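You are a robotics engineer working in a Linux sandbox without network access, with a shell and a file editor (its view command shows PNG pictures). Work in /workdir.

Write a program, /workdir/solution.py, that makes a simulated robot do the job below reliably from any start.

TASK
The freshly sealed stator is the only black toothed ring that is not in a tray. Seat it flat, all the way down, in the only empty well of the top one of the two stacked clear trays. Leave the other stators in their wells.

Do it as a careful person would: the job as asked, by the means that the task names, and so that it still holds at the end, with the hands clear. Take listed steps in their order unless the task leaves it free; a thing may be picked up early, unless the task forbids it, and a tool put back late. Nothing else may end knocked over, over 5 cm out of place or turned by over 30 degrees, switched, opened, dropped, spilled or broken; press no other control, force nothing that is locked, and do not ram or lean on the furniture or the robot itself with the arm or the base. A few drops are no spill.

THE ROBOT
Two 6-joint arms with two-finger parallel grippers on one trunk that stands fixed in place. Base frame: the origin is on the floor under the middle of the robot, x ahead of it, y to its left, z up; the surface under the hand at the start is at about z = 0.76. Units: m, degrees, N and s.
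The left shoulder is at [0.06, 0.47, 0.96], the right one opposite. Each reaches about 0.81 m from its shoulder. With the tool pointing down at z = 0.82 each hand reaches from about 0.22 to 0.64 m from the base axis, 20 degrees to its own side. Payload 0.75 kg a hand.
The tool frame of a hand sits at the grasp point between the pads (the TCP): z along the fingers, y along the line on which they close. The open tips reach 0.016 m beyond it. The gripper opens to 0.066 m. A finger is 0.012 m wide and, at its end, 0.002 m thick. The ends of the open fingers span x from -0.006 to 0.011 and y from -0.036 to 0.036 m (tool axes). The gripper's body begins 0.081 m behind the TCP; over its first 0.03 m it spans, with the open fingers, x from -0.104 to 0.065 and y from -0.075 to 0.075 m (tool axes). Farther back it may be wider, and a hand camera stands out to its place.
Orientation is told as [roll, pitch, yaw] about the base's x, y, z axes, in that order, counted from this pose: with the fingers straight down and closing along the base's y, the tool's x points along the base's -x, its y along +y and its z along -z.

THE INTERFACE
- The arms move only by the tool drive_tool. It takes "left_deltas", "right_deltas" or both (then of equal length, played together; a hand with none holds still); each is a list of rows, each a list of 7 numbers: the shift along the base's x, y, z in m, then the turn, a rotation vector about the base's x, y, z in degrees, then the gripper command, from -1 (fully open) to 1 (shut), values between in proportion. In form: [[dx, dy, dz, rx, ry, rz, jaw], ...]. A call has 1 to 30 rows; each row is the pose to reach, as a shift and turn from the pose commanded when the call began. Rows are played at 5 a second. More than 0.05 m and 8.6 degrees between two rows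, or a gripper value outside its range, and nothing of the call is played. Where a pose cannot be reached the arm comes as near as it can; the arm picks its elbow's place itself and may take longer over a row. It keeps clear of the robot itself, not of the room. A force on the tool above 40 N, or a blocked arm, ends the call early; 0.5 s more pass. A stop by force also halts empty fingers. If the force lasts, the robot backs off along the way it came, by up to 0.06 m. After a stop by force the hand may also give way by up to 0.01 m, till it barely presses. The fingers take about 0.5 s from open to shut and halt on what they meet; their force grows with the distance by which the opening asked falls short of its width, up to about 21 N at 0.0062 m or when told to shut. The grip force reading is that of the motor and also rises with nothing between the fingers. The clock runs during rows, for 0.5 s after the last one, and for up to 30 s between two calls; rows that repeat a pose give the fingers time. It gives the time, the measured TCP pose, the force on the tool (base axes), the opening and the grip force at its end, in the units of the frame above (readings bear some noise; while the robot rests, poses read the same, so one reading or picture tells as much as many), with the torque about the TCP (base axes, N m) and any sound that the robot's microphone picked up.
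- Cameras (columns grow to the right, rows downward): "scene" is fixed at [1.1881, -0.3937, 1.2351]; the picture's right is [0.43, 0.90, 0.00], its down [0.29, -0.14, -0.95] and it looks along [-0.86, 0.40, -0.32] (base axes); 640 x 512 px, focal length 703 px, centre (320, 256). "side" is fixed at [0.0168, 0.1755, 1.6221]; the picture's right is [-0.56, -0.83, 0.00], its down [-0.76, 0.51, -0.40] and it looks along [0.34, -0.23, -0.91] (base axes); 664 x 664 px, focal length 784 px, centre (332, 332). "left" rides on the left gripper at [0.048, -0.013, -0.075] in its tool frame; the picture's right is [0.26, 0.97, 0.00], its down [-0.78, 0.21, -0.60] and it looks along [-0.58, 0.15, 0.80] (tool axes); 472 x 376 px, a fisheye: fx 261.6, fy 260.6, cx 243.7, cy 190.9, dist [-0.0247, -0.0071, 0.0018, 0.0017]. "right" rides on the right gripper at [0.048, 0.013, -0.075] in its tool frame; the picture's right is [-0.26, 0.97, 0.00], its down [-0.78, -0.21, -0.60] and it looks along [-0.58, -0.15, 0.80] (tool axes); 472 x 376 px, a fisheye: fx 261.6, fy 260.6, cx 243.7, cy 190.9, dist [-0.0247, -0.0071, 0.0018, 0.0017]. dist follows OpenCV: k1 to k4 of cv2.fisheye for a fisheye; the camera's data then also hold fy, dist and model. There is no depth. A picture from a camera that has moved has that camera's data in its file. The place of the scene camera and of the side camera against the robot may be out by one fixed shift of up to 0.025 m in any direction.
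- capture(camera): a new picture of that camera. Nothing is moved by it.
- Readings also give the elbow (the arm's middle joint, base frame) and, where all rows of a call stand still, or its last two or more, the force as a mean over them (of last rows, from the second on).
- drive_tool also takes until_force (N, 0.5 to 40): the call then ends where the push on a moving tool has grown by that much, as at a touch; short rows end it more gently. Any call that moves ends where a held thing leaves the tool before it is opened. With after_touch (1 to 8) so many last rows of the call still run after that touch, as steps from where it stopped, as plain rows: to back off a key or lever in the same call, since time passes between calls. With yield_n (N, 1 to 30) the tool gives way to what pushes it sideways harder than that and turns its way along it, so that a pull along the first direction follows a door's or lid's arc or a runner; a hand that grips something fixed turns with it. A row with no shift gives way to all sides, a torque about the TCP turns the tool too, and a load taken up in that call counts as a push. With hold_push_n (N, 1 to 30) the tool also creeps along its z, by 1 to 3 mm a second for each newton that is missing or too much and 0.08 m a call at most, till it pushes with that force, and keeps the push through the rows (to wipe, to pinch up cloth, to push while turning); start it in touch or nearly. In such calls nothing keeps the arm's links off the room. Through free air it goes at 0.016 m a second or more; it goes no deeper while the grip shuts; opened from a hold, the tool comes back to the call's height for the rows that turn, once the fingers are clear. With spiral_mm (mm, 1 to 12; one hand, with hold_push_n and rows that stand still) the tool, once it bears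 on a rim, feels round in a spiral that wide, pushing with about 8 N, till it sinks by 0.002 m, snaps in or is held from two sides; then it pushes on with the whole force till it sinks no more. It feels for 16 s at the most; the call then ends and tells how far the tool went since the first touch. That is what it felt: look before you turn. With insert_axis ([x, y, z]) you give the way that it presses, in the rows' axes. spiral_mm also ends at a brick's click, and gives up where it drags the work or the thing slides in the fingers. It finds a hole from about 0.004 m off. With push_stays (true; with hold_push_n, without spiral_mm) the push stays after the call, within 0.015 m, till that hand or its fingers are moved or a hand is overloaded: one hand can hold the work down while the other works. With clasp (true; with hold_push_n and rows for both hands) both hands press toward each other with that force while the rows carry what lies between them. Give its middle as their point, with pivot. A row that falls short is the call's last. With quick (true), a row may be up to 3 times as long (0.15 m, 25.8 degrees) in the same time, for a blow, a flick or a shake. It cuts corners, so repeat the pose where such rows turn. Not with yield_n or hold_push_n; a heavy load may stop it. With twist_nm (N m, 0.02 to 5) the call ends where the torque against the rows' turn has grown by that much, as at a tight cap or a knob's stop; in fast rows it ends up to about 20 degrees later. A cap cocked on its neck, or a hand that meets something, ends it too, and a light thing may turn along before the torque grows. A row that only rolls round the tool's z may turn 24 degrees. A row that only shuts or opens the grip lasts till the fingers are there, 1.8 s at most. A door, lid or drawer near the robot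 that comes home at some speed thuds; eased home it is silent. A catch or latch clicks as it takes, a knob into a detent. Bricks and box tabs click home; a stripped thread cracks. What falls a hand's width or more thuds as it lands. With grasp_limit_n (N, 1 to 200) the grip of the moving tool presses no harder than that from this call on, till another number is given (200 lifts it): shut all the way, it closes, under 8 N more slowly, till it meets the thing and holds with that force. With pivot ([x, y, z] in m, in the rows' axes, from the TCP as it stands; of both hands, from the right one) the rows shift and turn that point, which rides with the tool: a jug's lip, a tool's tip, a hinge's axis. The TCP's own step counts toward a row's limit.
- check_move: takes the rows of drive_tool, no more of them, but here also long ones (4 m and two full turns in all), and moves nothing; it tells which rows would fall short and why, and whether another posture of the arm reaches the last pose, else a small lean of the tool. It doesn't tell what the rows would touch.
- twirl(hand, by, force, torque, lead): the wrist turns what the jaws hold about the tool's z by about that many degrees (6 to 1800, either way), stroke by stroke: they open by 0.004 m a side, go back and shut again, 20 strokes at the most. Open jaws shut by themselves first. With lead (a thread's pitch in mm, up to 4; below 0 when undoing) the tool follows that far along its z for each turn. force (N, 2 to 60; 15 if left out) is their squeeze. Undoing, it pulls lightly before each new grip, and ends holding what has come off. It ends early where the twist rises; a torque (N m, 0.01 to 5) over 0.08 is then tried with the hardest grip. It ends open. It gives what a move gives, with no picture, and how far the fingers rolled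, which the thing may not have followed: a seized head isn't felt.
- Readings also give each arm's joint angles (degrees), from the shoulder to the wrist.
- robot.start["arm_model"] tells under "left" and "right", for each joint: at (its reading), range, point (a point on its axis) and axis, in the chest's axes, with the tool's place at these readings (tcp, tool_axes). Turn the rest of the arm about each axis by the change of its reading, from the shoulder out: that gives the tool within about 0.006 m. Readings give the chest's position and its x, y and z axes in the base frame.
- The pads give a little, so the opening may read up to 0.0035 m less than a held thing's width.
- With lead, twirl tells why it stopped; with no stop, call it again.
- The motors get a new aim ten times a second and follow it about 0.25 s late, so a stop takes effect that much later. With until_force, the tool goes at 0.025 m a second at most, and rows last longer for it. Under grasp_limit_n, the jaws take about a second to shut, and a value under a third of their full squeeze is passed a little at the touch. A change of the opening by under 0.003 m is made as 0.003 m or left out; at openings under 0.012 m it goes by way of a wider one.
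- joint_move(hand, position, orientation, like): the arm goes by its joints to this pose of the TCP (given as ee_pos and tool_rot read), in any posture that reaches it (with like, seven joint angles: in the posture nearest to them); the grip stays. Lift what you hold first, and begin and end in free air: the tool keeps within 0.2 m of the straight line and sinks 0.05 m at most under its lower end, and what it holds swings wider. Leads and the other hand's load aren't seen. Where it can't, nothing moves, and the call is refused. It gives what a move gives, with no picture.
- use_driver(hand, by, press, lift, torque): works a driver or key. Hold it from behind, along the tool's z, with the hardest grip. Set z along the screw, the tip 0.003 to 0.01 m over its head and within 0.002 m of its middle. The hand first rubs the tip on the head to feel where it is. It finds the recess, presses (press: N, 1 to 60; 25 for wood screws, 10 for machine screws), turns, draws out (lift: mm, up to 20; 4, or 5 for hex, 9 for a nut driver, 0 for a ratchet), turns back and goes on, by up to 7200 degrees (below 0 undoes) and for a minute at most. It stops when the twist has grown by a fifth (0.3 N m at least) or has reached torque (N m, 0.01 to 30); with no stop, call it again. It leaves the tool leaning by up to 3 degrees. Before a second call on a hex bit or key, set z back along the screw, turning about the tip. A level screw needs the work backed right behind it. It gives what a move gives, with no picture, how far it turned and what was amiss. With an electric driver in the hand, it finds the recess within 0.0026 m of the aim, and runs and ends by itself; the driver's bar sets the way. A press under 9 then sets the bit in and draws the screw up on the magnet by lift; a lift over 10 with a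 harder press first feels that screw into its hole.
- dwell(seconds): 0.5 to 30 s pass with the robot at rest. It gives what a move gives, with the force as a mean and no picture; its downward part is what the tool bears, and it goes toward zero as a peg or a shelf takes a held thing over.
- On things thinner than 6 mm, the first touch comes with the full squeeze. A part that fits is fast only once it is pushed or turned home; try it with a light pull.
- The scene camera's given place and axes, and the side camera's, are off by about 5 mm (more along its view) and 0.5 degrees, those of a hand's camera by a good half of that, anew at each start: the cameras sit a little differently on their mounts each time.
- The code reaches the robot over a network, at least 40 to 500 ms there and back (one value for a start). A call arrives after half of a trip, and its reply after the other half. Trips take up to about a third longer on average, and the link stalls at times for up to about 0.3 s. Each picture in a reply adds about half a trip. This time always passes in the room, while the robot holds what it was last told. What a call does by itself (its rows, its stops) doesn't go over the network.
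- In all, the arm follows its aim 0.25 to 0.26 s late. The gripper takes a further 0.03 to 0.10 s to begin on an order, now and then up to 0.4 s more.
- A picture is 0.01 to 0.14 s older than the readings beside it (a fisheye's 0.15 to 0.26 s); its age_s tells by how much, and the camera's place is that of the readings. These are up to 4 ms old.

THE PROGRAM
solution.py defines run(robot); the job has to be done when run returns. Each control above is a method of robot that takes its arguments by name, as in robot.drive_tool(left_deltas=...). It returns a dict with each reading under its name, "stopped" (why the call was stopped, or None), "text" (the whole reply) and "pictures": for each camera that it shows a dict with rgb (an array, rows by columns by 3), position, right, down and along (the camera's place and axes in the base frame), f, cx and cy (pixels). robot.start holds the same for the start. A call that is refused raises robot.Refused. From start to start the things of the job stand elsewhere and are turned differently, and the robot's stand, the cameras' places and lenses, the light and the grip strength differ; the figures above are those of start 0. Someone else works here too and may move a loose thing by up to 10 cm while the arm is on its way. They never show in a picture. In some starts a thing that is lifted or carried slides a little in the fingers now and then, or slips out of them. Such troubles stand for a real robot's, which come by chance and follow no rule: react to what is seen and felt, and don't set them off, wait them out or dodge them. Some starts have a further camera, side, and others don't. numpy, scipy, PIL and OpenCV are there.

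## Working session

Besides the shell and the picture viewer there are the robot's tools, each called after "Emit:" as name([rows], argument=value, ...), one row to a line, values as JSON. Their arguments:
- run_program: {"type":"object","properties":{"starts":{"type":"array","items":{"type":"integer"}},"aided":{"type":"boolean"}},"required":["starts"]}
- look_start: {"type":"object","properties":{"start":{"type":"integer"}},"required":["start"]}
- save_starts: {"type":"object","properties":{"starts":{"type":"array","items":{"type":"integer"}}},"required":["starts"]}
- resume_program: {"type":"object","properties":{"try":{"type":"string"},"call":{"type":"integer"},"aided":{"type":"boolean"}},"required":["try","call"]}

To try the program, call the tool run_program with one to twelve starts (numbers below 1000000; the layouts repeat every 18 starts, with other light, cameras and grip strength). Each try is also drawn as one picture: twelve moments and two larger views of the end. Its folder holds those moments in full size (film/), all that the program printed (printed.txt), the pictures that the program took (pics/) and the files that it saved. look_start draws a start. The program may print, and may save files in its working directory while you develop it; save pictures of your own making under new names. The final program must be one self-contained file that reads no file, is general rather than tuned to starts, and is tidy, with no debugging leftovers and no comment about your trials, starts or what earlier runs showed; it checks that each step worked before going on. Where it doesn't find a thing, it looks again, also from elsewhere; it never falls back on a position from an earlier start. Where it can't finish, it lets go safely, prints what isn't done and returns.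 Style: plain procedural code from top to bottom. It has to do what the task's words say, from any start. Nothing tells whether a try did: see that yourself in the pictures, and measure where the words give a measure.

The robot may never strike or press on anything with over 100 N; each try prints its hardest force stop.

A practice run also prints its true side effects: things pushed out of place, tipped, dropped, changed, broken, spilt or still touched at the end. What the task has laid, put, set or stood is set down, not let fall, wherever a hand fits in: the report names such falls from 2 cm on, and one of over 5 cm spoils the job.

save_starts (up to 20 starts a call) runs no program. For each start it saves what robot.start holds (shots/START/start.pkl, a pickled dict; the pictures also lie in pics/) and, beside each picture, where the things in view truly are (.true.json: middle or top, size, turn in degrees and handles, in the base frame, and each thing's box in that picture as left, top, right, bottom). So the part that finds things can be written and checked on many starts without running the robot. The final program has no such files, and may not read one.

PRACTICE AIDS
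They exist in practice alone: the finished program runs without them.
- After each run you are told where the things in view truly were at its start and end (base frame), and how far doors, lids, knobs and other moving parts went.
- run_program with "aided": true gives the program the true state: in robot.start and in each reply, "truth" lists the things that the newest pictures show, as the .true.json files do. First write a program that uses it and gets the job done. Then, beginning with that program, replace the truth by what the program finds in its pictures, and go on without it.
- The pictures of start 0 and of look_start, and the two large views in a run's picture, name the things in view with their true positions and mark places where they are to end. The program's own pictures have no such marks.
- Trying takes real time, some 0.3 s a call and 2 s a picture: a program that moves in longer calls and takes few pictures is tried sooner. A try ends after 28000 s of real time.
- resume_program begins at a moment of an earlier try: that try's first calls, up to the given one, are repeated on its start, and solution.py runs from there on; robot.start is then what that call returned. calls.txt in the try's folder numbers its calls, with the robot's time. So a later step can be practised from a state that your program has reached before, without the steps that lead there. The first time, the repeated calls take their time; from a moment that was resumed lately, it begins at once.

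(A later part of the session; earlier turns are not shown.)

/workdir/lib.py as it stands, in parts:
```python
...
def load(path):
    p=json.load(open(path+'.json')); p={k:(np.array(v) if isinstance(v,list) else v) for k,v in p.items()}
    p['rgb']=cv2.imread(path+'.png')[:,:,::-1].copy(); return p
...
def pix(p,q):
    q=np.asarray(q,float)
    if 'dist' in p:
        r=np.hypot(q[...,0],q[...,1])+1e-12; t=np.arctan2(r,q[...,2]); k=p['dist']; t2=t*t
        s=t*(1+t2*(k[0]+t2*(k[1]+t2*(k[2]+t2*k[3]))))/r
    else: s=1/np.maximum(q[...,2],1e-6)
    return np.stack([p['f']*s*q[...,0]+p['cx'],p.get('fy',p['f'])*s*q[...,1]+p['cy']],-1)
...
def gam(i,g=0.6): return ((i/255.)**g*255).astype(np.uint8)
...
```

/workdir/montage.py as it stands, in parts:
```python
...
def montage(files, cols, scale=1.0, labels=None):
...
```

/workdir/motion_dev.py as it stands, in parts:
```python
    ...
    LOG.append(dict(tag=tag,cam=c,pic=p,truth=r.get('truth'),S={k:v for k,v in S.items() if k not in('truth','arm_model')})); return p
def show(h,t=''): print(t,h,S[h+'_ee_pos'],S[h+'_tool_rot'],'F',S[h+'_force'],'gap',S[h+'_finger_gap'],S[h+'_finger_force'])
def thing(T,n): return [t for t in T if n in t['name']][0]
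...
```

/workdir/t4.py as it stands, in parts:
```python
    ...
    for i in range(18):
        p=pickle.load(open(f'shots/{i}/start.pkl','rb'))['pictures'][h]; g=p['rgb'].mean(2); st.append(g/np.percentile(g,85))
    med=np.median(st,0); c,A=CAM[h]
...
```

Emit:
run_program(starts=[0,7,13], aided=true)

```text
start 0: the program ran to its end; ended at 98 s after 81 calls; force stops 0; side effects: none; picture: runs/004_start0/film.png
truly, at the start (base frame, m): sealed stator middle [0.267, 0.091, 0.773], turned -167.0 degrees; upper tray empty well top [0.4, -0.104, 0.789], turned -90.0 degrees; bare stator middle [0.29, -0.104, 0.802], turned -90.0 degrees; bare stator middle [0.29, -0.225, 0.802], turned -90.0 degrees; bare stator middle [0.4, -0.223, 0.802], turned -90.0 degrees; bare stator middle [0.288, -0.106, 0.774], turned -109.0 degrees; upper stator tray middle [0.454, -0.225, 0.805], turned -90.0 degrees; bare stator middle [0.51, -0.105, 0.802], turned 160.0 degrees; nozzle cap middle [0.47, 0.2, 0.784], turned -90.0 degrees; grooved block middle [0.27, 0.3, 0.765], turned -90.0 degrees; lower stator tray middle [0.453, -0.226, 0.778], turned -90.0 degrees; bare stator middle [0.508, -0.226, 0.802], turned -165.0 degrees; bare stator middle [0.508, -0.105, 0.774], turned -7.0 degrees; drip pan middle [0.478, 0.26, 0.768], turned -89.0 degrees; bare stator middle [0.29, -0.343, 0.802], turned -90.0 degrees; bare stator middle [0.509, -0.225, 0.774], turned 130.0 degrees
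truly, at the end (base frame, m): sealed stator middle [0.27, 0.092, 0.773], turned -162.0 degrees; upper tray empty well top [0.4, -0.104, 0.789], turned -90.0 degrees; bare stator middle [0.29, -0.104, 0.802], turned -90.0 degrees; bare stator middle [0.288, -0.106, 0.774], turned -109.0 degrees; bare stator middle [0.51, -0.105, 0.802], turned 160.0 degrees; bare stator middle [0.508, -0.105, 0.774], turned -7.0 degrees; sealant tube middle [0.562, 0.06, 0.77], turned 0.0 degrees; bare stator middle [0.4, -0.223, 0.802], turned -90.0 degrees; grooved block middle [0.27, 0.3, 0.765], turned -90.0 degrees; upper stator tray middle [0.454, -0.225, 0.805], turned -90.0 degrees; bare stator middle [0.29, -0.225, 0.802], turned -90.0 degrees; nozzle cap middle [0.47, 0.2, 0.784], turned -90.0 degrees; lower stator tray middle [0.453, -0.226, 0.778], turned -90.0 degrees; bare stator middle [0.508, -0.226, 0.802], turned -165.0 degrees; bare stator middle [0.509, -0.225, 0.774], turned 130.0 degrees; bare stator middle [0.62, -0.105, 0.802], turned -70.0 degrees
 left [0.267, 0.091, 0.9234] [-0.3, -0.4, 0.1] F [0.0, -0.3, 6.2] gap 0.0659 0.0
 left [0.2658, 0.1105, 0.8541] [0.1, -0.1, -0.3] F [0.6, -3.5, 6.8] gap 0.0659 0.0
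 left [0.2669, 0.116, 0.8178] [0.1, 0.4, -19.8] F [1.9, -2.8, 7.0] gap 0.0659 0.0
 left [0.266, 0.0665, 0.8162] [-0.1, 0.1, -60.3] F [-7.1, 15.5, 0.6] gap 0.0659 0.1
 left [0.2754, 0.091, 0.8207] [0.6, -24.9, 0.0] F [3.2, -15.1, -7.1] gap 0.0659 0.0
 left [0.2661, 0.0918, 0.8234] [0.4, 20.0, 30.4] F [-11.1, 12.5, 2.8] gap 0.0659 0.0
 left [0.2694, 0.0907, 0.8227] [-21.2, 0.8, -90.0] F [-8.7, 12.3, 1.8] gap 0.0659 0.0
 left [0.2698, 0.2216, 0.8197] [0.0, 0.3, -44.5] F [-2.9, 2.9, 5.5] gap 0.0659 0.1
 left [0.2696, 0.2216, 0.8194] [0.2, 0.3, -44.7] F [1.5, -1.0, 4.9] gap 0.05 0.1
 left [0.269, 0.221, 0.8189] [0.0, 0.1, -44.7] F [2.4, -4.0, 4.6] gap 0.04 0.0
 left [0.2688, 0.2211, 0.8186] [0.1, 0.1, -44.6] F [1.9, -0.8, 4.9] gap 0.027 0.1
 left [0.2684, 0.222, 0.8185] [0.1, 0.4, -44.6] F [-5.2, 6.0, 2.1] gap 0.0 16.3
 right [0.3012, -0.2037, 1.0688] [-0.3, -0.1, -0.1] F [-9.2, -9.9, -8.8] gap 0.0659 0.0
 right [0.4017, -0.2031, 1.064] [-0.3, 20.6, -0.2] F [14.6, 11.0, 6.3] gap 0.0659 0.2
 right [0.4012, -0.1035, 0.9885] [0.1, 19.5, -0.2] F [-22.4, -19.5, -8.4] gap 0.0659 0.0
 right [0.3986, -0.1035, 0.9181] [0.0, 0.1, 0.2] F [15.4, 16.4, 0.1] gap 0.0659 0.0
 right [0.4008, -0.079, 0.8779] [-0.1, -0.4, -0.1] F [-13.0, -15.4, -0.9] gap 0.0659 0.1
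 right [0.4003, -0.128, 0.8799] [0.3, -0.1, 0.1] F [10.8, 10.6, -4.4] gap 0.0659 0.1
 right [0.3979, -0.104, 0.8796] [-0.1, 0.3, 45.7] F [-8.7, -12.1, 0.9] gap 0.0659 0.0
 right [0.3999, -0.1043, 0.8719] [-0.8, 0.1, -44.7] F [13.2, 14.8, -2.8] gap 0.0659 0.0
 right [0.3994, -0.104, 0.8775] [0.0, 25.2, 0.1] F [-5.0, -4.2, 3.0] gap 0.0659 0.1
 right [0.3994, -0.1033, 0.8587] [0.0, -20.0, 0.0] F [10.6, 14.9, -3.8] gap 0.0659 0.1
 right [0.3681, -0.0033, 0.8804] [0.2, 0.2, 30.3] F [-8.5, -13.7, -0.2] gap 0.0659 0.1
 right [0.3682, -0.0031, 0.8803] [0.3, 0.1, 30.3] F [-10.3, -14.8, -0.7] gap 0.05 0.0
 right [0.3682, -0.003, 0.8803] [0.3, 0.1, 30.3] F [-9.7, -14.3, 0.0] gap 0.04 0.1
 right [0.3683, -0.003, 0.8803] [0.3, 0.1, 30.3] F [-9.1, -14.4, 0.1] gap 0.027 0.0
 right [0.3683, -0.0029, 0.8802] [0.3, 0.1, 30.3] F [-9.6, -14.5, -0.7] gap 0.0 16.8

start 7: the program ran to its end; ended at 96 s after 90 calls; force stops 0; side effects: none; picture: runs/004_start7/film.png
truly, at the start (base frame, m): sealed stator middle [0.385, 0.041, 0.773], turned 125.0 degrees; upper tray empty well top [0.45, -0.104, 0.789], turned -90.0 degrees; nozzle cap middle [0.52, 0.2, 0.784], turned -90.0 degrees; bare stator middle [0.34, -0.225, 0.802], turned -90.0 degrees; bare stator middle [0.45, -0.223, 0.802], turned -90.0 degrees; grooved block middle [0.32, 0.3, 0.765], turned -90.0 degrees; drip pan middle [0.528, 0.26, 0.768], turned -89.0 degrees; bare stator middle [0.34, -0.104, 0.802], turned -90.0 degrees; bare stator middle [0.34, -0.343, 0.802], turned -90.0 degrees; upper stator tray middle [0.504, -0.225, 0.805], turned -90.0 degrees; bare stator middle [0.45, -0.343, 0.802], turned -90.0 degrees; bare stator middle [0.338, -0.106, 0.774], turned -109.0 degrees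; sealant tube middle [0.612, 0.06, 0.77], turned 0.0 degrees; bare stator middle [0.339, -0.346, 0.774], turned 165.0 degrees; lower stator tray middle [0.503, -0.226, 0.778], turned -90.0 degrees; bare stator middle [0.449, -0.346, 0.774], turned -144.0 degrees
truly, at the end (base frame, m): sealed stator middle [0.459, 0.045, 0.773], turned 123.0 degrees; upper tray empty well top [0.45, -0.104, 0.789], turned -90.0 degrees; bare stator middle [0.34, -0.104, 0.802], turned -90.0 degrees; bare stator middle [0.338, -0.106, 0.774], turned -109.0 degrees; bare stator middle [0.56, -0.105, 0.802], turned 160.0 degrees; bare stator middle [0.558, -0.105, 0.774], turned -7.0 degrees; sealant tube middle [0.612, 0.06, 0.77], turned 0.0 degrees; bare stator middle [0.45, -0.223, 0.802], turned -90.0 degrees; nozzle cap middle [0.52, 0.2, 0.784], turned -90.0 degrees; grooved block middle [0.32, 0.3, 0.765], turned -90.0 degrees; upper stator tray middle [0.504, -0.225, 0.805], turned -90.0 degrees; bare stator middle [0.34, -0.225, 0.802], turned -90.0 degrees; lower stator tray middle [0.503, -0.226, 0.778], turned -90.0 degrees; bare stator middle [0.558, -0.226, 0.802], turned -165.0 degrees; bare stator middle [0.559, -0.225, 0.774], turned 130.0 degrees; bare stator middle [0.67, -0.105, 0.802], turned -70.0 degrees
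 left [0.3855, 0.0402, 0.9233] [0.2, 0.0, -0.1] F [-12.9, 20.8, -3.1] gap 0.066 0.1
 left [0.3833, 0.0631, 0.8481] [0.9, 0.7, 0.1] F [-6.5, 6.5, -7.5] gap 0.066 0.0
 left [0.3841, 0.0668, 0.817] [0.0, 0.0, -20.1] F [-5.8, 6.4, 3.0] gap 0.066 0.0
 left [0.3851, 0.0149, 0.818] [0.0, -0.1, -60.3] F [-17.6, 24.5, 0.1] gap 0.066 0.0
 left [0.3948, 0.0399, 0.8235] [0.2, -25.2, -0.2] F [10.5, -20.0, -5.0] gap 0.066 0.1
 left [0.3853, 0.0407, 0.8252] [0.1, 19.8, 30.5] F [-11.8, 10.4, 4.1] gap 0.066 0.1
 left [0.3832, 0.0411, 0.8184] [-20.3, 0.5, -90.2] F [-3.6, 5.4, -9.2] gap 0.066 0.1
 left [0.2708, 0.2214, 0.8202] [0.1, 0.1, -45.4] F [0.8, 0.6, 6.1] gap 0.066 0.0
 left [0.2711, 0.2211, 0.82] [0.2, -0.1, -45.4] F [1.6, -1.2, 6.6] gap 0.05 0.0
 left [0.2708, 0.2214, 0.819] [0.2, 0.1, -45.4] F [-3.3, 4.7, 3.4] gap 0.04 0.1
 left [0.2708, 0.2205, 0.8188] [0.0, -0.1, -45.3] F [1.6, -3.8, 5.3] gap 0.027 0.1
 left [0.2701, 0.2211, 0.8188] [0.1, 0.2, -45.3] F [-4.0, 3.2, 0.9] gap 0.0 26.2
 right [0.3479, -0.2054, 1.0706] [0.0, -0.8, 0.0] F [-11.1, -10.7, -7.6] gap 0.066 0.1
 right [0.4418, -0.2043, 1.0677] [0.1, 18.4, -0.1] F [-14.5, -8.1, -5.6] gap 0.066 0.0
 right [0.4446, -0.1473, 1.0175] [0.2, 19.1, -0.2] F [-10.3, -7.6, -2.2] gap 0.066 0.1
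 right [0.4511, -0.103, 0.922] [0.3, -0.3, 0.1] F [20.5, 18.9, 0.5] gap 0.066 0.0
 right [0.4495, -0.0772, 0.8788] [0.5, -0.2, -0.2] F [-17.8, -18.7, -2.3] gap 0.066 0.1
 right [0.4522, -0.1282, 0.8829] [0.5, -0.7, 0.3] F [9.5, 8.0, -4.9] gap 0.066 0.1
 right [0.4504, -0.103, 0.8794] [0.0, -0.1, 45.0] F [-1.8, -2.6, 3.2] gap 0.066 0.1
 right [0.45, -0.1034, 0.8759] [-0.1, 0.0, -44.9] F [6.0, 7.4, 2.8] gap 0.066 0.1
 right [0.446, -0.1088, 0.8576] [-1.1, 26.8, -0.3] F [19.8, 14.6, -3.6] gap 0.066 0.1
 right [0.4506, -0.1048, 0.8612] [-0.2, -20.4, 0.2] F [9.8, 8.8, -4.4] gap 0.066 0.0
 right [0.4214, -0.0034, 0.881] [0.1, -0.1, 29.9] F [-11.3, -14.7, 0.5] gap 0.066 0.0
 right [0.421, -0.0038, 0.8769] [0.0, 0.1, 30.2] F [-3.2, -4.6, 0.8] gap 0.05 0.0
 right [0.4214, -0.0035, 0.8796] [-0.1, 0.0, 30.2] F [1.9, 2.9, 3.8] gap 0.04 0.1
 right [0.4208, -0.0034, 0.8789] [0.1, 0.2, 30.2] F [-2.7, -3.9, 1.4] gap 0.027 0.0
 right [0.4208, -0.0037, 0.8768] [-0.1, 0.3, 30.2] F [5.9, 7.5, 2.8] gap 0.0 25.6

start 13: the program ran to its end; ended at 109 s after 78 calls; force stops 0; side effects: none; picture: runs/004_start13/film.png
truly, at the start (base frame, m): sealed stator middle [0.268, -0.002, 0.773], turned 123.0 degrees; upper tray empty well top [0.4, -0.154, 0.789], turned -90.0 degrees; nozzle cap middle [0.47, 0.15, 0.784], turned -90.0 degrees; bare stator middle [0.29, -0.154, 0.802], turned -90.0 degrees; bare stator middle [0.29, -0.275, 0.802], turned -90.0 degrees; bare stator middle [0.4, -0.273, 0.802], turned -90.0 degrees; bare stator middle [0.288, -0.156, 0.774], turned -109.0 degrees; grooved block middle [0.27, 0.25, 0.765], turned -90.0 degrees; drip pan middle [0.478, 0.21, 0.768], turned -89.0 degrees; upper stator tray middle [0.454, -0.275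, 0.805], turned -90.0 degrees; sealant tube middle [0.562, 0.01, 0.77], turned 0.0 degrees; bare stator middle [0.29, -0.393, 0.802], turned -90.0 degrees; lower stator tray middle [0.453, -0.276, 0.778], turned -90.0 degrees; bare stator middle [0.51, -0.155, 0.802], turned 160.0 degrees; bare stator middle [0.4, -0.393, 0.802], turned -90.0 degrees; bare stator middle [0.508, -0.276, 0.802], turned -165.0 degrees
truly, at the end (base frame, m): sealed stator middle [0.275, 0.005, 0.773], turned 130.0 degrees; upper tray empty well top [0.4, -0.154, 0.789], turned -90.0 degrees; bare stator middle [0.29, -0.154, 0.802], turned -90.0 degrees; bare stator middle [0.288, -0.156, 0.774], turned -109.0 degrees; bare stator middle [0.51, -0.155, 0.802], turned 160.0 degrees; bare stator middle [0.508, -0.155, 0.774], turned -7.0 degrees; sealant tube middle [0.562, 0.01, 0.77], turned 0.0 degrees; bare stator middle [0.4, -0.273, 0.802], turned -90.0 degrees; grooved block middle [0.27, 0.25, 0.765], turned -90.0 degrees; upper stator tray middle [0.454, -0.275, 0.805], turned -90.0 degrees; nozzle cap middle [0.47, 0.15, 0.784], turned -90.0 degrees; bare stator middle [0.29, -0.275, 0.802], turned -90.0 degrees; lower stator tray middle [0.453, -0.276, 0.778], turned -90.0 degrees; bare stator middle [0.508, -0.276, 0.802], turned -165.0 degrees; bare stator middle [0.509, -0.275, 0.774], turned 130.0 degrees; rag middle [0.311, 0.449, 0.769], its own corners [[0.231, 0.46, 0.761], [0.24, 0.37, 0.767], [0.399, 0.46, 0.766], [0.377, 0.512, 0.76]], 59% lying open
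 left [0.2672, -0.0027, 0.9214] [0.0, 0.0, -0.1] F [-7.9, 17.5, -3.2] gap 0.066 0.1
 left [0.2683, 0.0186, 0.8535] [-0.2, 0.0, -0.1] F [0.6, -4.5, 4.6] gap 0.066 0.1
 left [0.2679, 0.0222, 0.8174] [-0.1, 0.0, -19.5] F [0.7, -1.2, 5.1] gap 0.066 0.0
 left [0.2678, -0.0266, 0.8169] [-0.1, 0.2, -60.1] F [-2.0, 6.2, 3.3] gap 0.066 0.1
 left [0.2761, -0.0026, 0.8232] [-0.3, -25.1, 0.1] F [4.7, -18.6, -5.4] gap 0.066 0.0
 left [0.2685, -0.0016, 0.8235] [0.1, 20.1, 30.1] F [-7.6, 9.4, 2.6] gap 0.066 0.1
 left [0.2666, 0.0003, 0.8106] [-20.4, 0.8, -90.2] F [13.0, -22.3, -5.3] gap 0.066 0.1
 left [0.2705, 0.2192, 0.8274] [-0.9, -0.8, -44.6] F [1.5, -0.8, 7.1] gap 0.066 0.1
 left [0.2699, 0.2198, 0.8255] [-0.9, -0.5, -44.9] F [-3.4, 5.6, 3.6] gap 0.0499 0.0
 left [0.2697, 0.2196, 0.825] [-1.0, -0.6, -44.9] F [1.1, -3.5, 4.2] gap 0.0401 0.1
 left [0.2702, 0.2203, 0.8249] [-0.7, -0.5, -44.9] F [-1.4, 2.8, 0.6] gap 0.0269 0.2
 left [0.269, 0.2197, 0.825] [-1.1, -0.4, -44.9] F [-2.5, 3.4, 0.6] gap 0.0 25.8
 right [0.302, -0.2555, 1.0692] [0.4, -0.4, 0.4] F [-9.1, -9.4, -9.1] gap 0.066 0.1
 right [0.3982, -0.2518, 1.0684] [-0.3, 19.9, -0.3] F [-18.8, -9.4, -10.3] gap 0.066 0.0
 right [0.4005, -0.1538, 0.9885] [0.1, 20.1, 0.1] F [-10.9, -10.1, -2.6] gap 0.066 0.0
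 right [0.3998, -0.1531, 0.9193] [0.2, -0.1, 0.0] F [15.7, 15.0, -1.9] gap 0.066 0.0
 right [0.4006, -0.1289, 0.879] [0.1, -0.2, 0.0] F [-12.4, -13.6, 1.1] gap 0.066 0.1
 right [0.399, -0.1777, 0.8802] [0.1, -0.1, 0.0] F [14.5, 12.9, -2.7] gap 0.066 0.1
 right [0.3998, -0.1532, 0.8814] [0.2, 0.1, 45.2] F [-5.3, -6.8, 3.1] gap 0.066 0.0
 right [0.3999, -0.1543, 0.8773] [-0.7, -0.7, -44.6] F [-12.8, -12.7, -0.7] gap 0.066 0.2
 right [0.3995, -0.1536, 0.8783] [-0.4, 25.4, -0.6] F [-19.2, -13.9, -1.3] gap 0.066 0.1
 right [0.4008, -0.1536, 0.8589] [-0.2, -20.2, 0.3] F [11.9, 13.3, -3.8] gap 0.066 0.0
 right [0.37, -0.0535, 0.8813] [0.5, -0.2, 30.1] F [-9.1, -12.1, 0.8] gap 0.066 0.1
 right [0.3694, -0.0541, 0.8802] [0.3, 0.1, 30.4] F [-6.0, -8.5, 1.2] gap 0.0499 0.0
 right [0.3696, -0.0538, 0.8803] [0.3, 0.1, 30.4] F [-8.8, -12.6, -0.4] gap 0.0401 0.1
 right [0.3699, -0.0534, 0.88] [0.3, 0.0, 30.4] F [-2.2, -3.3, 1.3] gap 0.0269 0.1
 right [0.3698, -0.0534, 0.8798] [0.3, 0.0, 30.4] F [-0.6, -1.0, 2.6] gap 0.0 25.9
```

```bash
cd /workdir; python3 -c "
from lib import *; from montage import *
L=pickle.load(open('runs/004_start0/log.pkl','rb'))
cv2.imwrite('tmp/m.png',montage([l['pic']['rgb'][:,:,::-1] for l in L if l['tag']=='tray'][:9],3,1.4))
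for r in (0,7,13):
  L=pickle.load(open(f'runs/004_start{r}/log.pkl','rb'))
  print(r,[(l['S']['time'],[(t['centre'],t['yaw']) for t in l['truth'] if 'sealed' in t['name']]) for l in L[:9]])
"
```

```text
0 [(6.0, [([0.267, 0.091, 0.773], -167.0)]), (7.7, [([0.267, 0.091, 0.773], -167.0)]), (9.4, [([0.267, 0.091, 0.773], -167.0)]), (12.8, [([0.267, 0.091, 0.773], -167.0)]), (17.0, [([0.27, 0.092, 0.773], -162.0)]), (20.8, [([0.27, 0.092, 0.773], -162.0)]), (25.5, [([0.27, 0.092, 0.773], -162.0)]), (35.3, [([0.27, 0.092, 0.773], -162.0)]), (37.2, [([0.27, 0.092, 0.773], -162.0)])]
7 [(4.9, [([0.385, 0.041, 0.773], 125.0)]), (8.2, [([0.459, 0.045, 0.773], 123.0)]), (11.6, [([0.459, 0.045, 0.773], 123.0)]), (14.5, [([0.459, 0.045, 0.773], 123.0)]), (18.3, [([0.459, 0.045, 0.773], 123.0)]), (21.7, [([0.459, 0.045, 0.773], 123.0)]), (28.1, [([0.459, 0.045, 0.773], 123.0)]), (37.2, [([0.459, 0.045, 0.773], 123.0)]), (38.8, [([0.459, 0.045, 0.773], 123.0)])]
13 [(7.5, [([0.268, -0.002, 0.773], 123.0)]), (10.7, [([0.268, -0.002, 0.773], 123.0)]), (12.9, [([0.268, -0.002, 0.773], 123.0)]), (16.7, [([0.268, -0.002, 0.773], 123.0)]), (22.7, [([0.275, 0.005, 0.773], 130.0)]), (27.0, [([0.275, 0.005, 0.773], 130.0)]), (34.5, [([0.275, 0.005, 0.773], 130.0)]), (44.0, [([0.275, 0.005, 0.773], 130.0)]), (46.3, [([0.275, 0.005, 0.773], 130.0)])]
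```

View /workdir/tmp/m.png

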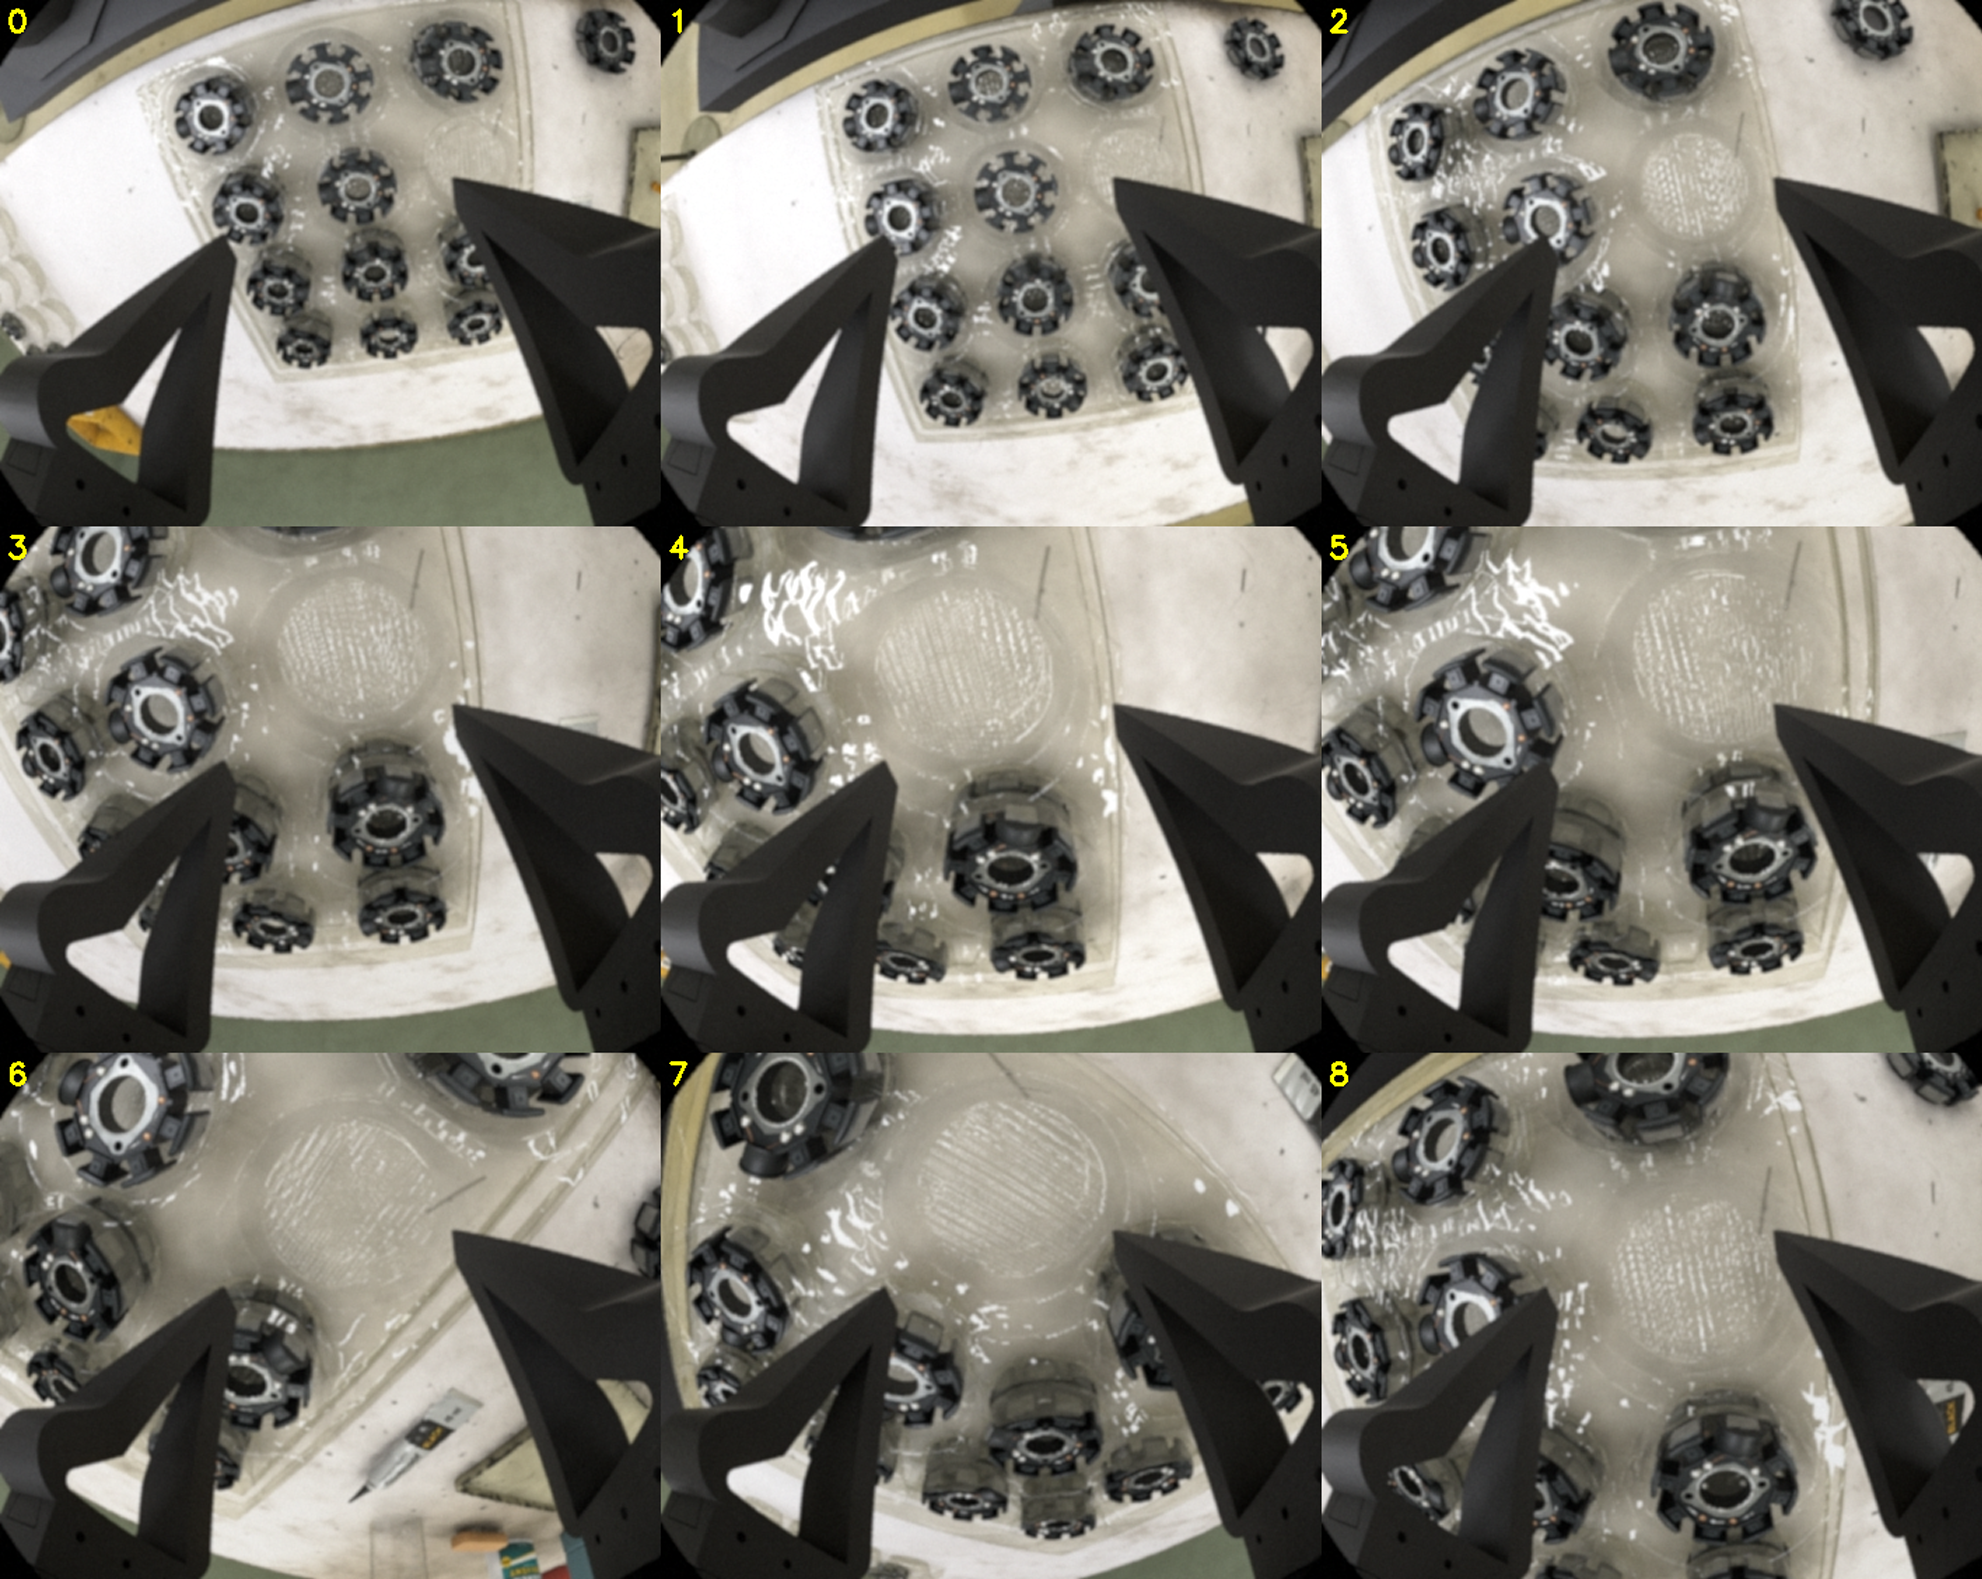

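```bash
cd /workdir; cat > t5.py <<'E'
from lib import *; from montage import montage
from scipy.optimize import minimize, least_squares
from scipy.ndimage import map_coordinates
CAM={'left':(np.array([0.0482,-0.013,-0.075]),np.array([[0.2563,0.9667,0],[-0.7753,0.2056,-0.5973],[-0.5773,0.1531,0.802]]).T),
 'right':(np.array([0.0482,0.013,-0.075]),np.array([[-0.2563,0.9667,0],[-0.7753,-0.2056,-0.5973],[-0.5773,-0.1531,0.802]]).T)}
data=[]; groups={}
for i in range(18):
    s=pickle.load(open(f'shots/{i}/start.pkl','rb'))
    for h in CAM: data.append((i,h,0.066,s['pictures'][h]))
for i in (0,7,13):
    for l in pickle.load(open(f'runs/004_start{i}/log.pkl','rb')):
        if l['tag']=='finger' and l['S'][l['cam']+'_finger_gap']>0.01: data.append((i,l['cam'],l['S'][l['cam']+'_finger_gap'],l['pic']))
G=[cv2.GaussianBlur(np.log(d[3]['rgb'].mean(2)+15).astype(np.float32),(0,0),1.0) for d in data]
def edges(P,gap):
    x0,x1,y0,t,s0,s1,sy,zt=P; out=[]
    for sg in (-1,1):
        a=np.array([x0,y0,zt]); b=np.array([x1,y0,zt]); c=np.array([x1,y0+t,zt]); L=35
        for u,v,n in ((a+[-s0*L,0,-L],a,14),(a,b,10),(c,c+[s1*L,sy*L,-L],14)):
            f=np.linspace(0.12,0.88,n)[:,None]; q=(u+(v-u)*f)/1000+[0,gap/2,0]; q2=q+(v-u)*1e-5
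            out.append((q*[1,sg,1],q2*[1,sg,1],np.full(n,sg)))
    return [np.concatenate(z) for z in zip(*out)]
def locs(k,P,off):
    i,h,gap,p=data[k]; c,A=CAM[h]; q,q2,sg=edges(P,gap)
    u=pix(p,(q-c-off/1000)@A); d=pix(p,(q2-c-off/1000)@A)-u; d/=np.linalg.norm(d,axis=1)[:,None]
    return u,np.c_[d[:,1],-d[:,0]]*-sg[:,None]*-1
def samp(k,u): return map_coordinates(G[k],[u[...,1],u[...,0]],order=1)
P=np.array([-2,7,0.3,1.0,0.22,0.2,0.35,16.]); keys=sorted({(d[0],d[1]) for d in data}); O=np.zeros((len(keys),3)); idx=[keys.index((d[0],d[1])) for d in data]
for it,rng in enumerate((12,8,5,3,3,2,2)):
    obs=[]
    for k in range(len(data)):
        u,n=locs(k,P,O[idx[k]]); s=np.arange(-rng,rng+.01,0.1)
        U=u[:,None]+s[None,:,None]*n[:,None]; g=samp(k,U+n[:,None])-samp(k,U-n[:,None])
        j=g.argmax(1); obs.append((u+s[j][:,None]*n,n,np.clip(g.max(1)-0.15,0,0.4)/0.4))
    def res(x):
        P=x[:8]; O=x[8:].reshape(-1,3)
        return np.concatenate([((locs(k,P,O[idx[k]])[0]-o[0])*o[1]).sum(1)*o[2] for k,o in enumerate(obs)]+[O.ravel()*0.3,O.mean(0)*10,[(P[7]-16)*3]])
    from scipy.sparse import lil_matrix
    m=len(obs[0][0]); sp=lil_matrix((m*len(data)+O.size+4,8+O.size)); sp[:,:8]=1; sp[m*len(data):,:]=1
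    for k in range(len(data)): sp[k*m:(k+1)*m,8+3*idx[k]:11+3*idx[k]]=1
    r=least_squares(res,np.r_[P,O.ravel()],loss='soft_l1',f_scale=0.5,max_nfev=6)
    P=r.x[:8]; O=r.x[8:].reshape(-1,3); print(P.round(2),O.std(0).round(2),np.median(np.abs(r.fun)))
print(dict(zip(keys,O.round(1).tolist())))
ims=[]
for k in (0,1,4,37,38,39,41,42,43,47,50,58):
    im=cv2.resize(gam(data[k][3]['rgb'])[:,:,::-1],None,fx=3,fy=3,interpolation=cv2.INTER_CUBIC)
    u,n=locs(k,P,O[idx[k]])
    for a,b in zip(u,n): cv2.line(im,tuple(((a+.5)*3).astype(int)),tuple(((a+.5+b*2)*3).astype(int)),(0,0,255))
    ims.append(im[280:720,330:1130])
cv2.imwrite('tmp/m.png',montage(ims,3,0.8))
E
time python3 t5.py
```

```text
[-2.22  8.2   0.5   1.51  0.17  0.11  0.32 17.63] [1.14 0.65 0.28] 1.8962469642637798
[-2.22  8.2   0.5   1.51  0.18  0.18  0.36 17.63] [1.14 0.65 0.28] 1.1870714366129966
[-2.23  7.74  0.42  1.31  0.17  0.24  0.39 17.68] [1.19 0.74 0.34] 1.0280069107850152
[-2.23  7.74  0.42  1.31  0.17  0.24  0.39 17.68] [1.19 0.74 0.34] 0.8000000000000186
[-2.23  7.74  0.42  1.31  0.17  0.24  0.39 17.68] [1.19 0.74 0.34] 0.8000000000000186
[-2.23  7.74  0.42  1.31  0.17  0.24  0.39 17.68] [1.19 0.74 0.34] 0.6999999999999871
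[-2.23  7.74  0.42  1.31  0.17  0.24  0.39 17.68] [1.19 0.74 0.34] 0.6999999999999871
{(0, 'left'): [1.7, 0.9, -0.4], (0, 'right'): [2.7, 0.9, 1.4], (1, 'left'): [-0.3, 0.6, -0.0], (1, 'right'): [-0.8, -0.7, -0.4], (2, 'left'): [0.2, 1.1, -0.0], (2, 'right'): [-0.3, -1.0, -0.1], (3, 'left'): [-1.1, 0.2, -0.1], (3, 'right'): [-1.0, 0.4, -0.5], (4, 'left'): [1.1, 0.3, 0.4], (4, 'right'): [-0.1, -0.3, 0.0], (5, 'left'): [-0.8, 1.2, -0.3], (5, 'right'): [0.7, -0.5, 0.3], (6, 'left'): [-1.1, 0.4, -0.1], (6, 'right'): [-0.2, -0.3, 0.2], (7, 'left'): [-2.9, 0.4, -0.7], (7, 'right'): [2.2, -1.8, -0.3], (8, 'left'): [-0.9, 0.1, -0.1], (8, 'right'): [0.8, -0.0, 0.1], (9, 'left'): [-0.4, -1.2, -0.1], (9, 'right'): [-0.2, -0.8, -0.1], (10, 'left'): [0.9, 0.5, 0.2], (10, 'right'): [-0.6, -1.1, -0.3], (11, 'left'): [-0.9, -0.4, -0.1], (11, 'right'): [-0.4, 0.6, -0.2], (12, 'left'): [-0.3, 1.3, -0.2], (12, 'right'): [0.1, 0.1, -0.2], (13, 'left'): [-1.5, 0.2, -0.0], (13, 'right'): [3.4, -1.4, 0.5], (14, 'left'): [-1.1, -0.1, -0.2], (14, 'right'): [0.9, 0.1, 0.1], (15, 'left'): [0.4, -0.1, -0.2], (15, 'right'): [-0.3, -0.1, -0.3], (16, 'left'): [0.3, -0.2, 0.0], (16, 'right'): [-0.2, -0.6, -0.2], (17, 'left'): [0.7, 1.1, 0.1], (17, 'right'): [-0.9, -0.0, -0.1]}
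real	0m14.713s
user	0m17.362s
sys	0m0.284s
```

View /workdir/tmp/m.png

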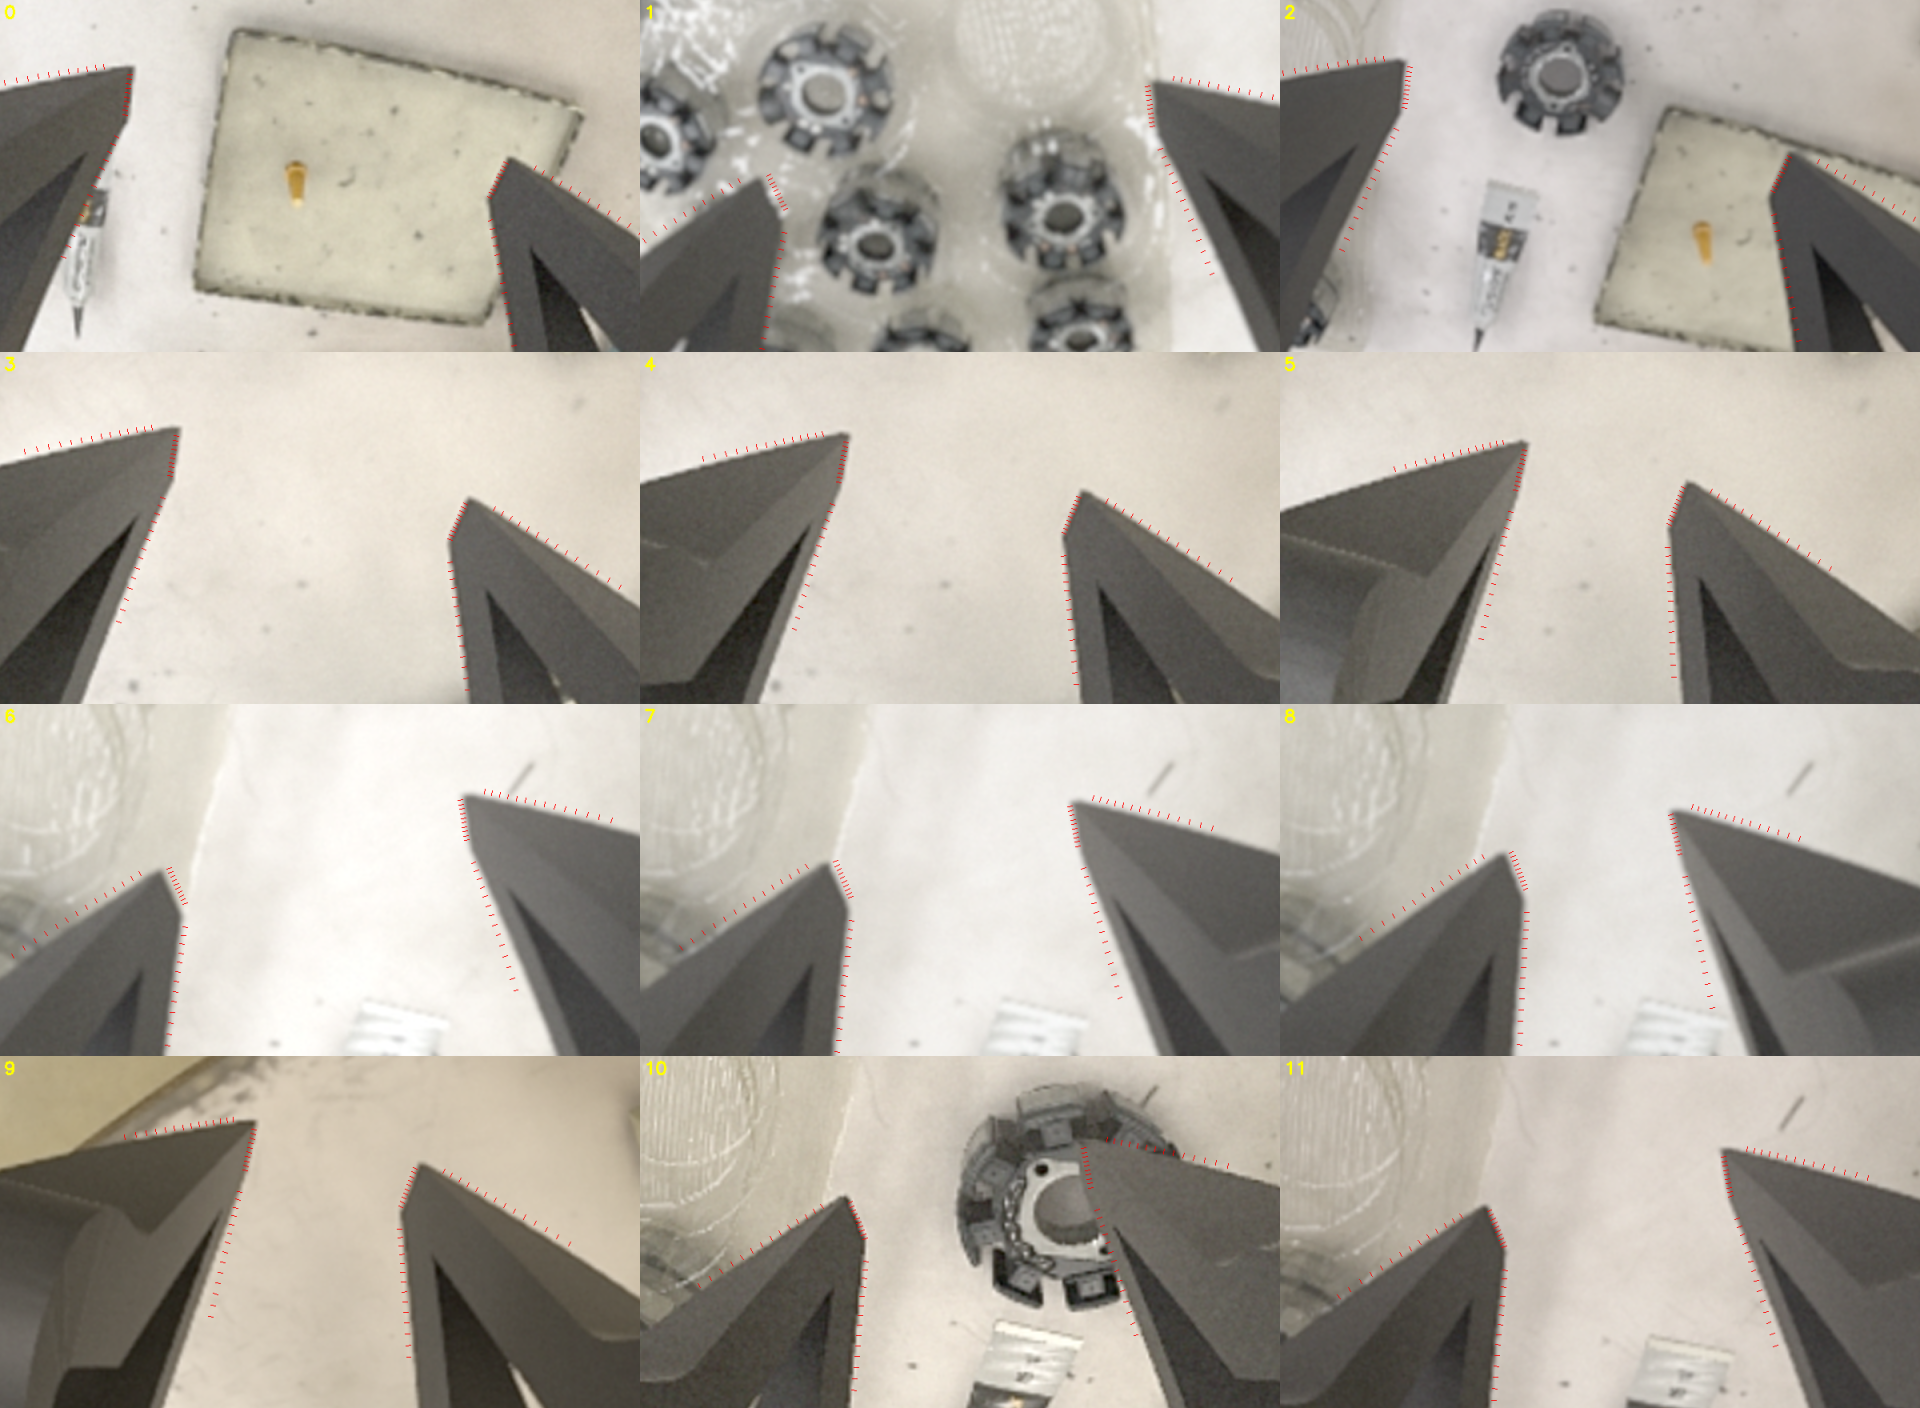

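```bash
cd /workdir; python3 - <<'E'
s=open('t5.py').read()
s=s.replace("x0,x1,y0,t,s0,s1,sy,zt=P","x0,x1,y0,t,s0,s1,sy,zt,si=P").replace("a+[-s0*L,0,-L]","a+[-s0*L,si*L,-L]").replace("0.35,16.])","0.35,16.,0.05])")
s=s.replace("P=x[:8]; O=x[8:]","P=x[:9]; O=x[9:]")
a=s.index("    from scipy.sparse"); b=s.index("print(dict(")
s=s[:a]+'''    x=np.r_[P,O.ravel()]; f=res(x); J=np.stack([(res(x+np.eye(len(x))[j]*0.01)-f)/0.01 for j in range(len(x))],1); d=0*x
    for _ in range(10):
        w=1/np.sqrt(1+((f+J@d)/(0.3*rng))**2); w[-O.size-4:]=1; d=-np.linalg.lstsq(J*w[:,None],f*w,rcond=None)[0]
    x=x+d; P=x[:9]; O=x[9:].reshape(-1,3); print(P.round(3),O.std(0).round(2),np.median(np.abs(res(x))))
pickle.dump(dict(zip(keys,O)),open('camoff.pkl','wb'))
'''+s[b:]
s=s.replace("(12,8,5,3,3,2,2)","(12,12,8,8,5,3,3,2,2)")
open('t5.py','w').write(s)
E
time python3 t5.py
```

```text
[-1.894  8.026  0.153  1.629  0.356  0.201  0.419 16.916  0.103] [2.38 1.47 3.14] 0.31741932281767893
[-1.797  8.053  0.138  1.517  0.38   0.193  0.458 17.113  0.11 ] [2.49 1.54 3.22] 0.2611823853071087
[-1.727  8.01   0.101  1.877  0.372  0.196  0.449 16.884  0.106] [2.47 1.54 3.18] 0.23524858458942788
[-1.754  8.001  0.11   1.846  0.372  0.197  0.448 16.9    0.106] [2.47 1.54 3.19] 0.22727531005455556
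[-1.671  8.018  0.078  1.978  0.365  0.198  0.445 16.728  0.102] [2.46 1.54 3.15] 0.21399683371042275
[-1.597  8.085  0.048  1.947  0.362  0.197  0.447 16.586  0.1  ] [2.45 1.54 3.12] 0.20014593077835835
[-1.597  8.075  0.046  1.987  0.361  0.198  0.446 16.576  0.1  ] [2.45 1.55 3.12] 0.20066760325692945
[-1.566  8.103  0.03   1.985  0.361  0.198  0.446 16.503  0.1  ] [2.45 1.54 3.11] 0.19541298577379249
[-1.567  8.107  0.031  1.968  0.361  0.198  0.448 16.508  0.1  ] [2.45 1.54 3.11] 0.19784069106910968
{(0, 'left'): [2.7, 0.4, -2.9], (0, 'right'): [2.3, 0.6, 3.9], (1, 'left'): [-0.7, 0.8, 1.8], (1, 'right'): [-0.2, -0.9, -3.3], (2, 'left'): [0.8, 1.5, -0.9], (2, 'right'): [-0.4, -2.0, 0.1], (3, 'left'): [-2.9, -0.5, 4.8], (3, 'right'): [0.0, 1.9, -5.8], (4, 'left'): [4.5, 3.5, -2.3], (4, 'right'): [-0.9, 0.1, 2.9], (5, 'left'): [0.1, 2.1, -4.2], (5, 'right'): [0.5, -0.5, 3.9], (6, 'left'): [-3.2, 1.2, 6.4], (6, 'right'): [-5.0, -0.5, 1.9], (7, 'left'): [-2.7, 0.2, -1.3], (7, 'right'): [3.7, -0.8, -4.5], (8, 'left'): [-3.7, 1.5, 2.6], (8, 'right'): [3.5, 2.0, -0.5], (9, 'left'): [-1.8, -3.7, 3.2], (9, 'right'): [0.2, -1.0, 0.1], (10, 'left'): [3.4, 0.8, 0.5], (10, 'right'): [-1.6, -2.7, 2.3], (11, 'left'): [-2.1, -1.1, 3.0], (11, 'right'): [-0.4, 2.5, -2.6], (12, 'left'): [0.4, 2.2, -1.2], (12, 'right'): [0.9, 0.5, -2.8], (13, 'left'): [-1.7, 0.2, 0.7], (13, 'right'): [4.1, -1.1, -1.1], (14, 'left'): [-4.5, -1.5, 6.2], (14, 'right'): [3.3, -0.7, -3.0], (15, 'left'): [2.6, -0.4, -5.4], (15, 'right'): [0.6, 0.7, -3.6], (16, 'left'): [0.7, -0.5, -0.2], (16, 'right'): [-0.9, -1.5, -1.4], (17, 'left'): [1.0, 2.7, 0.8], (17, 'right'): [-2.6, 0.2, 0.6]}
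real	0m12.948s
user	0m15.695s
sys	0m0.232s
```

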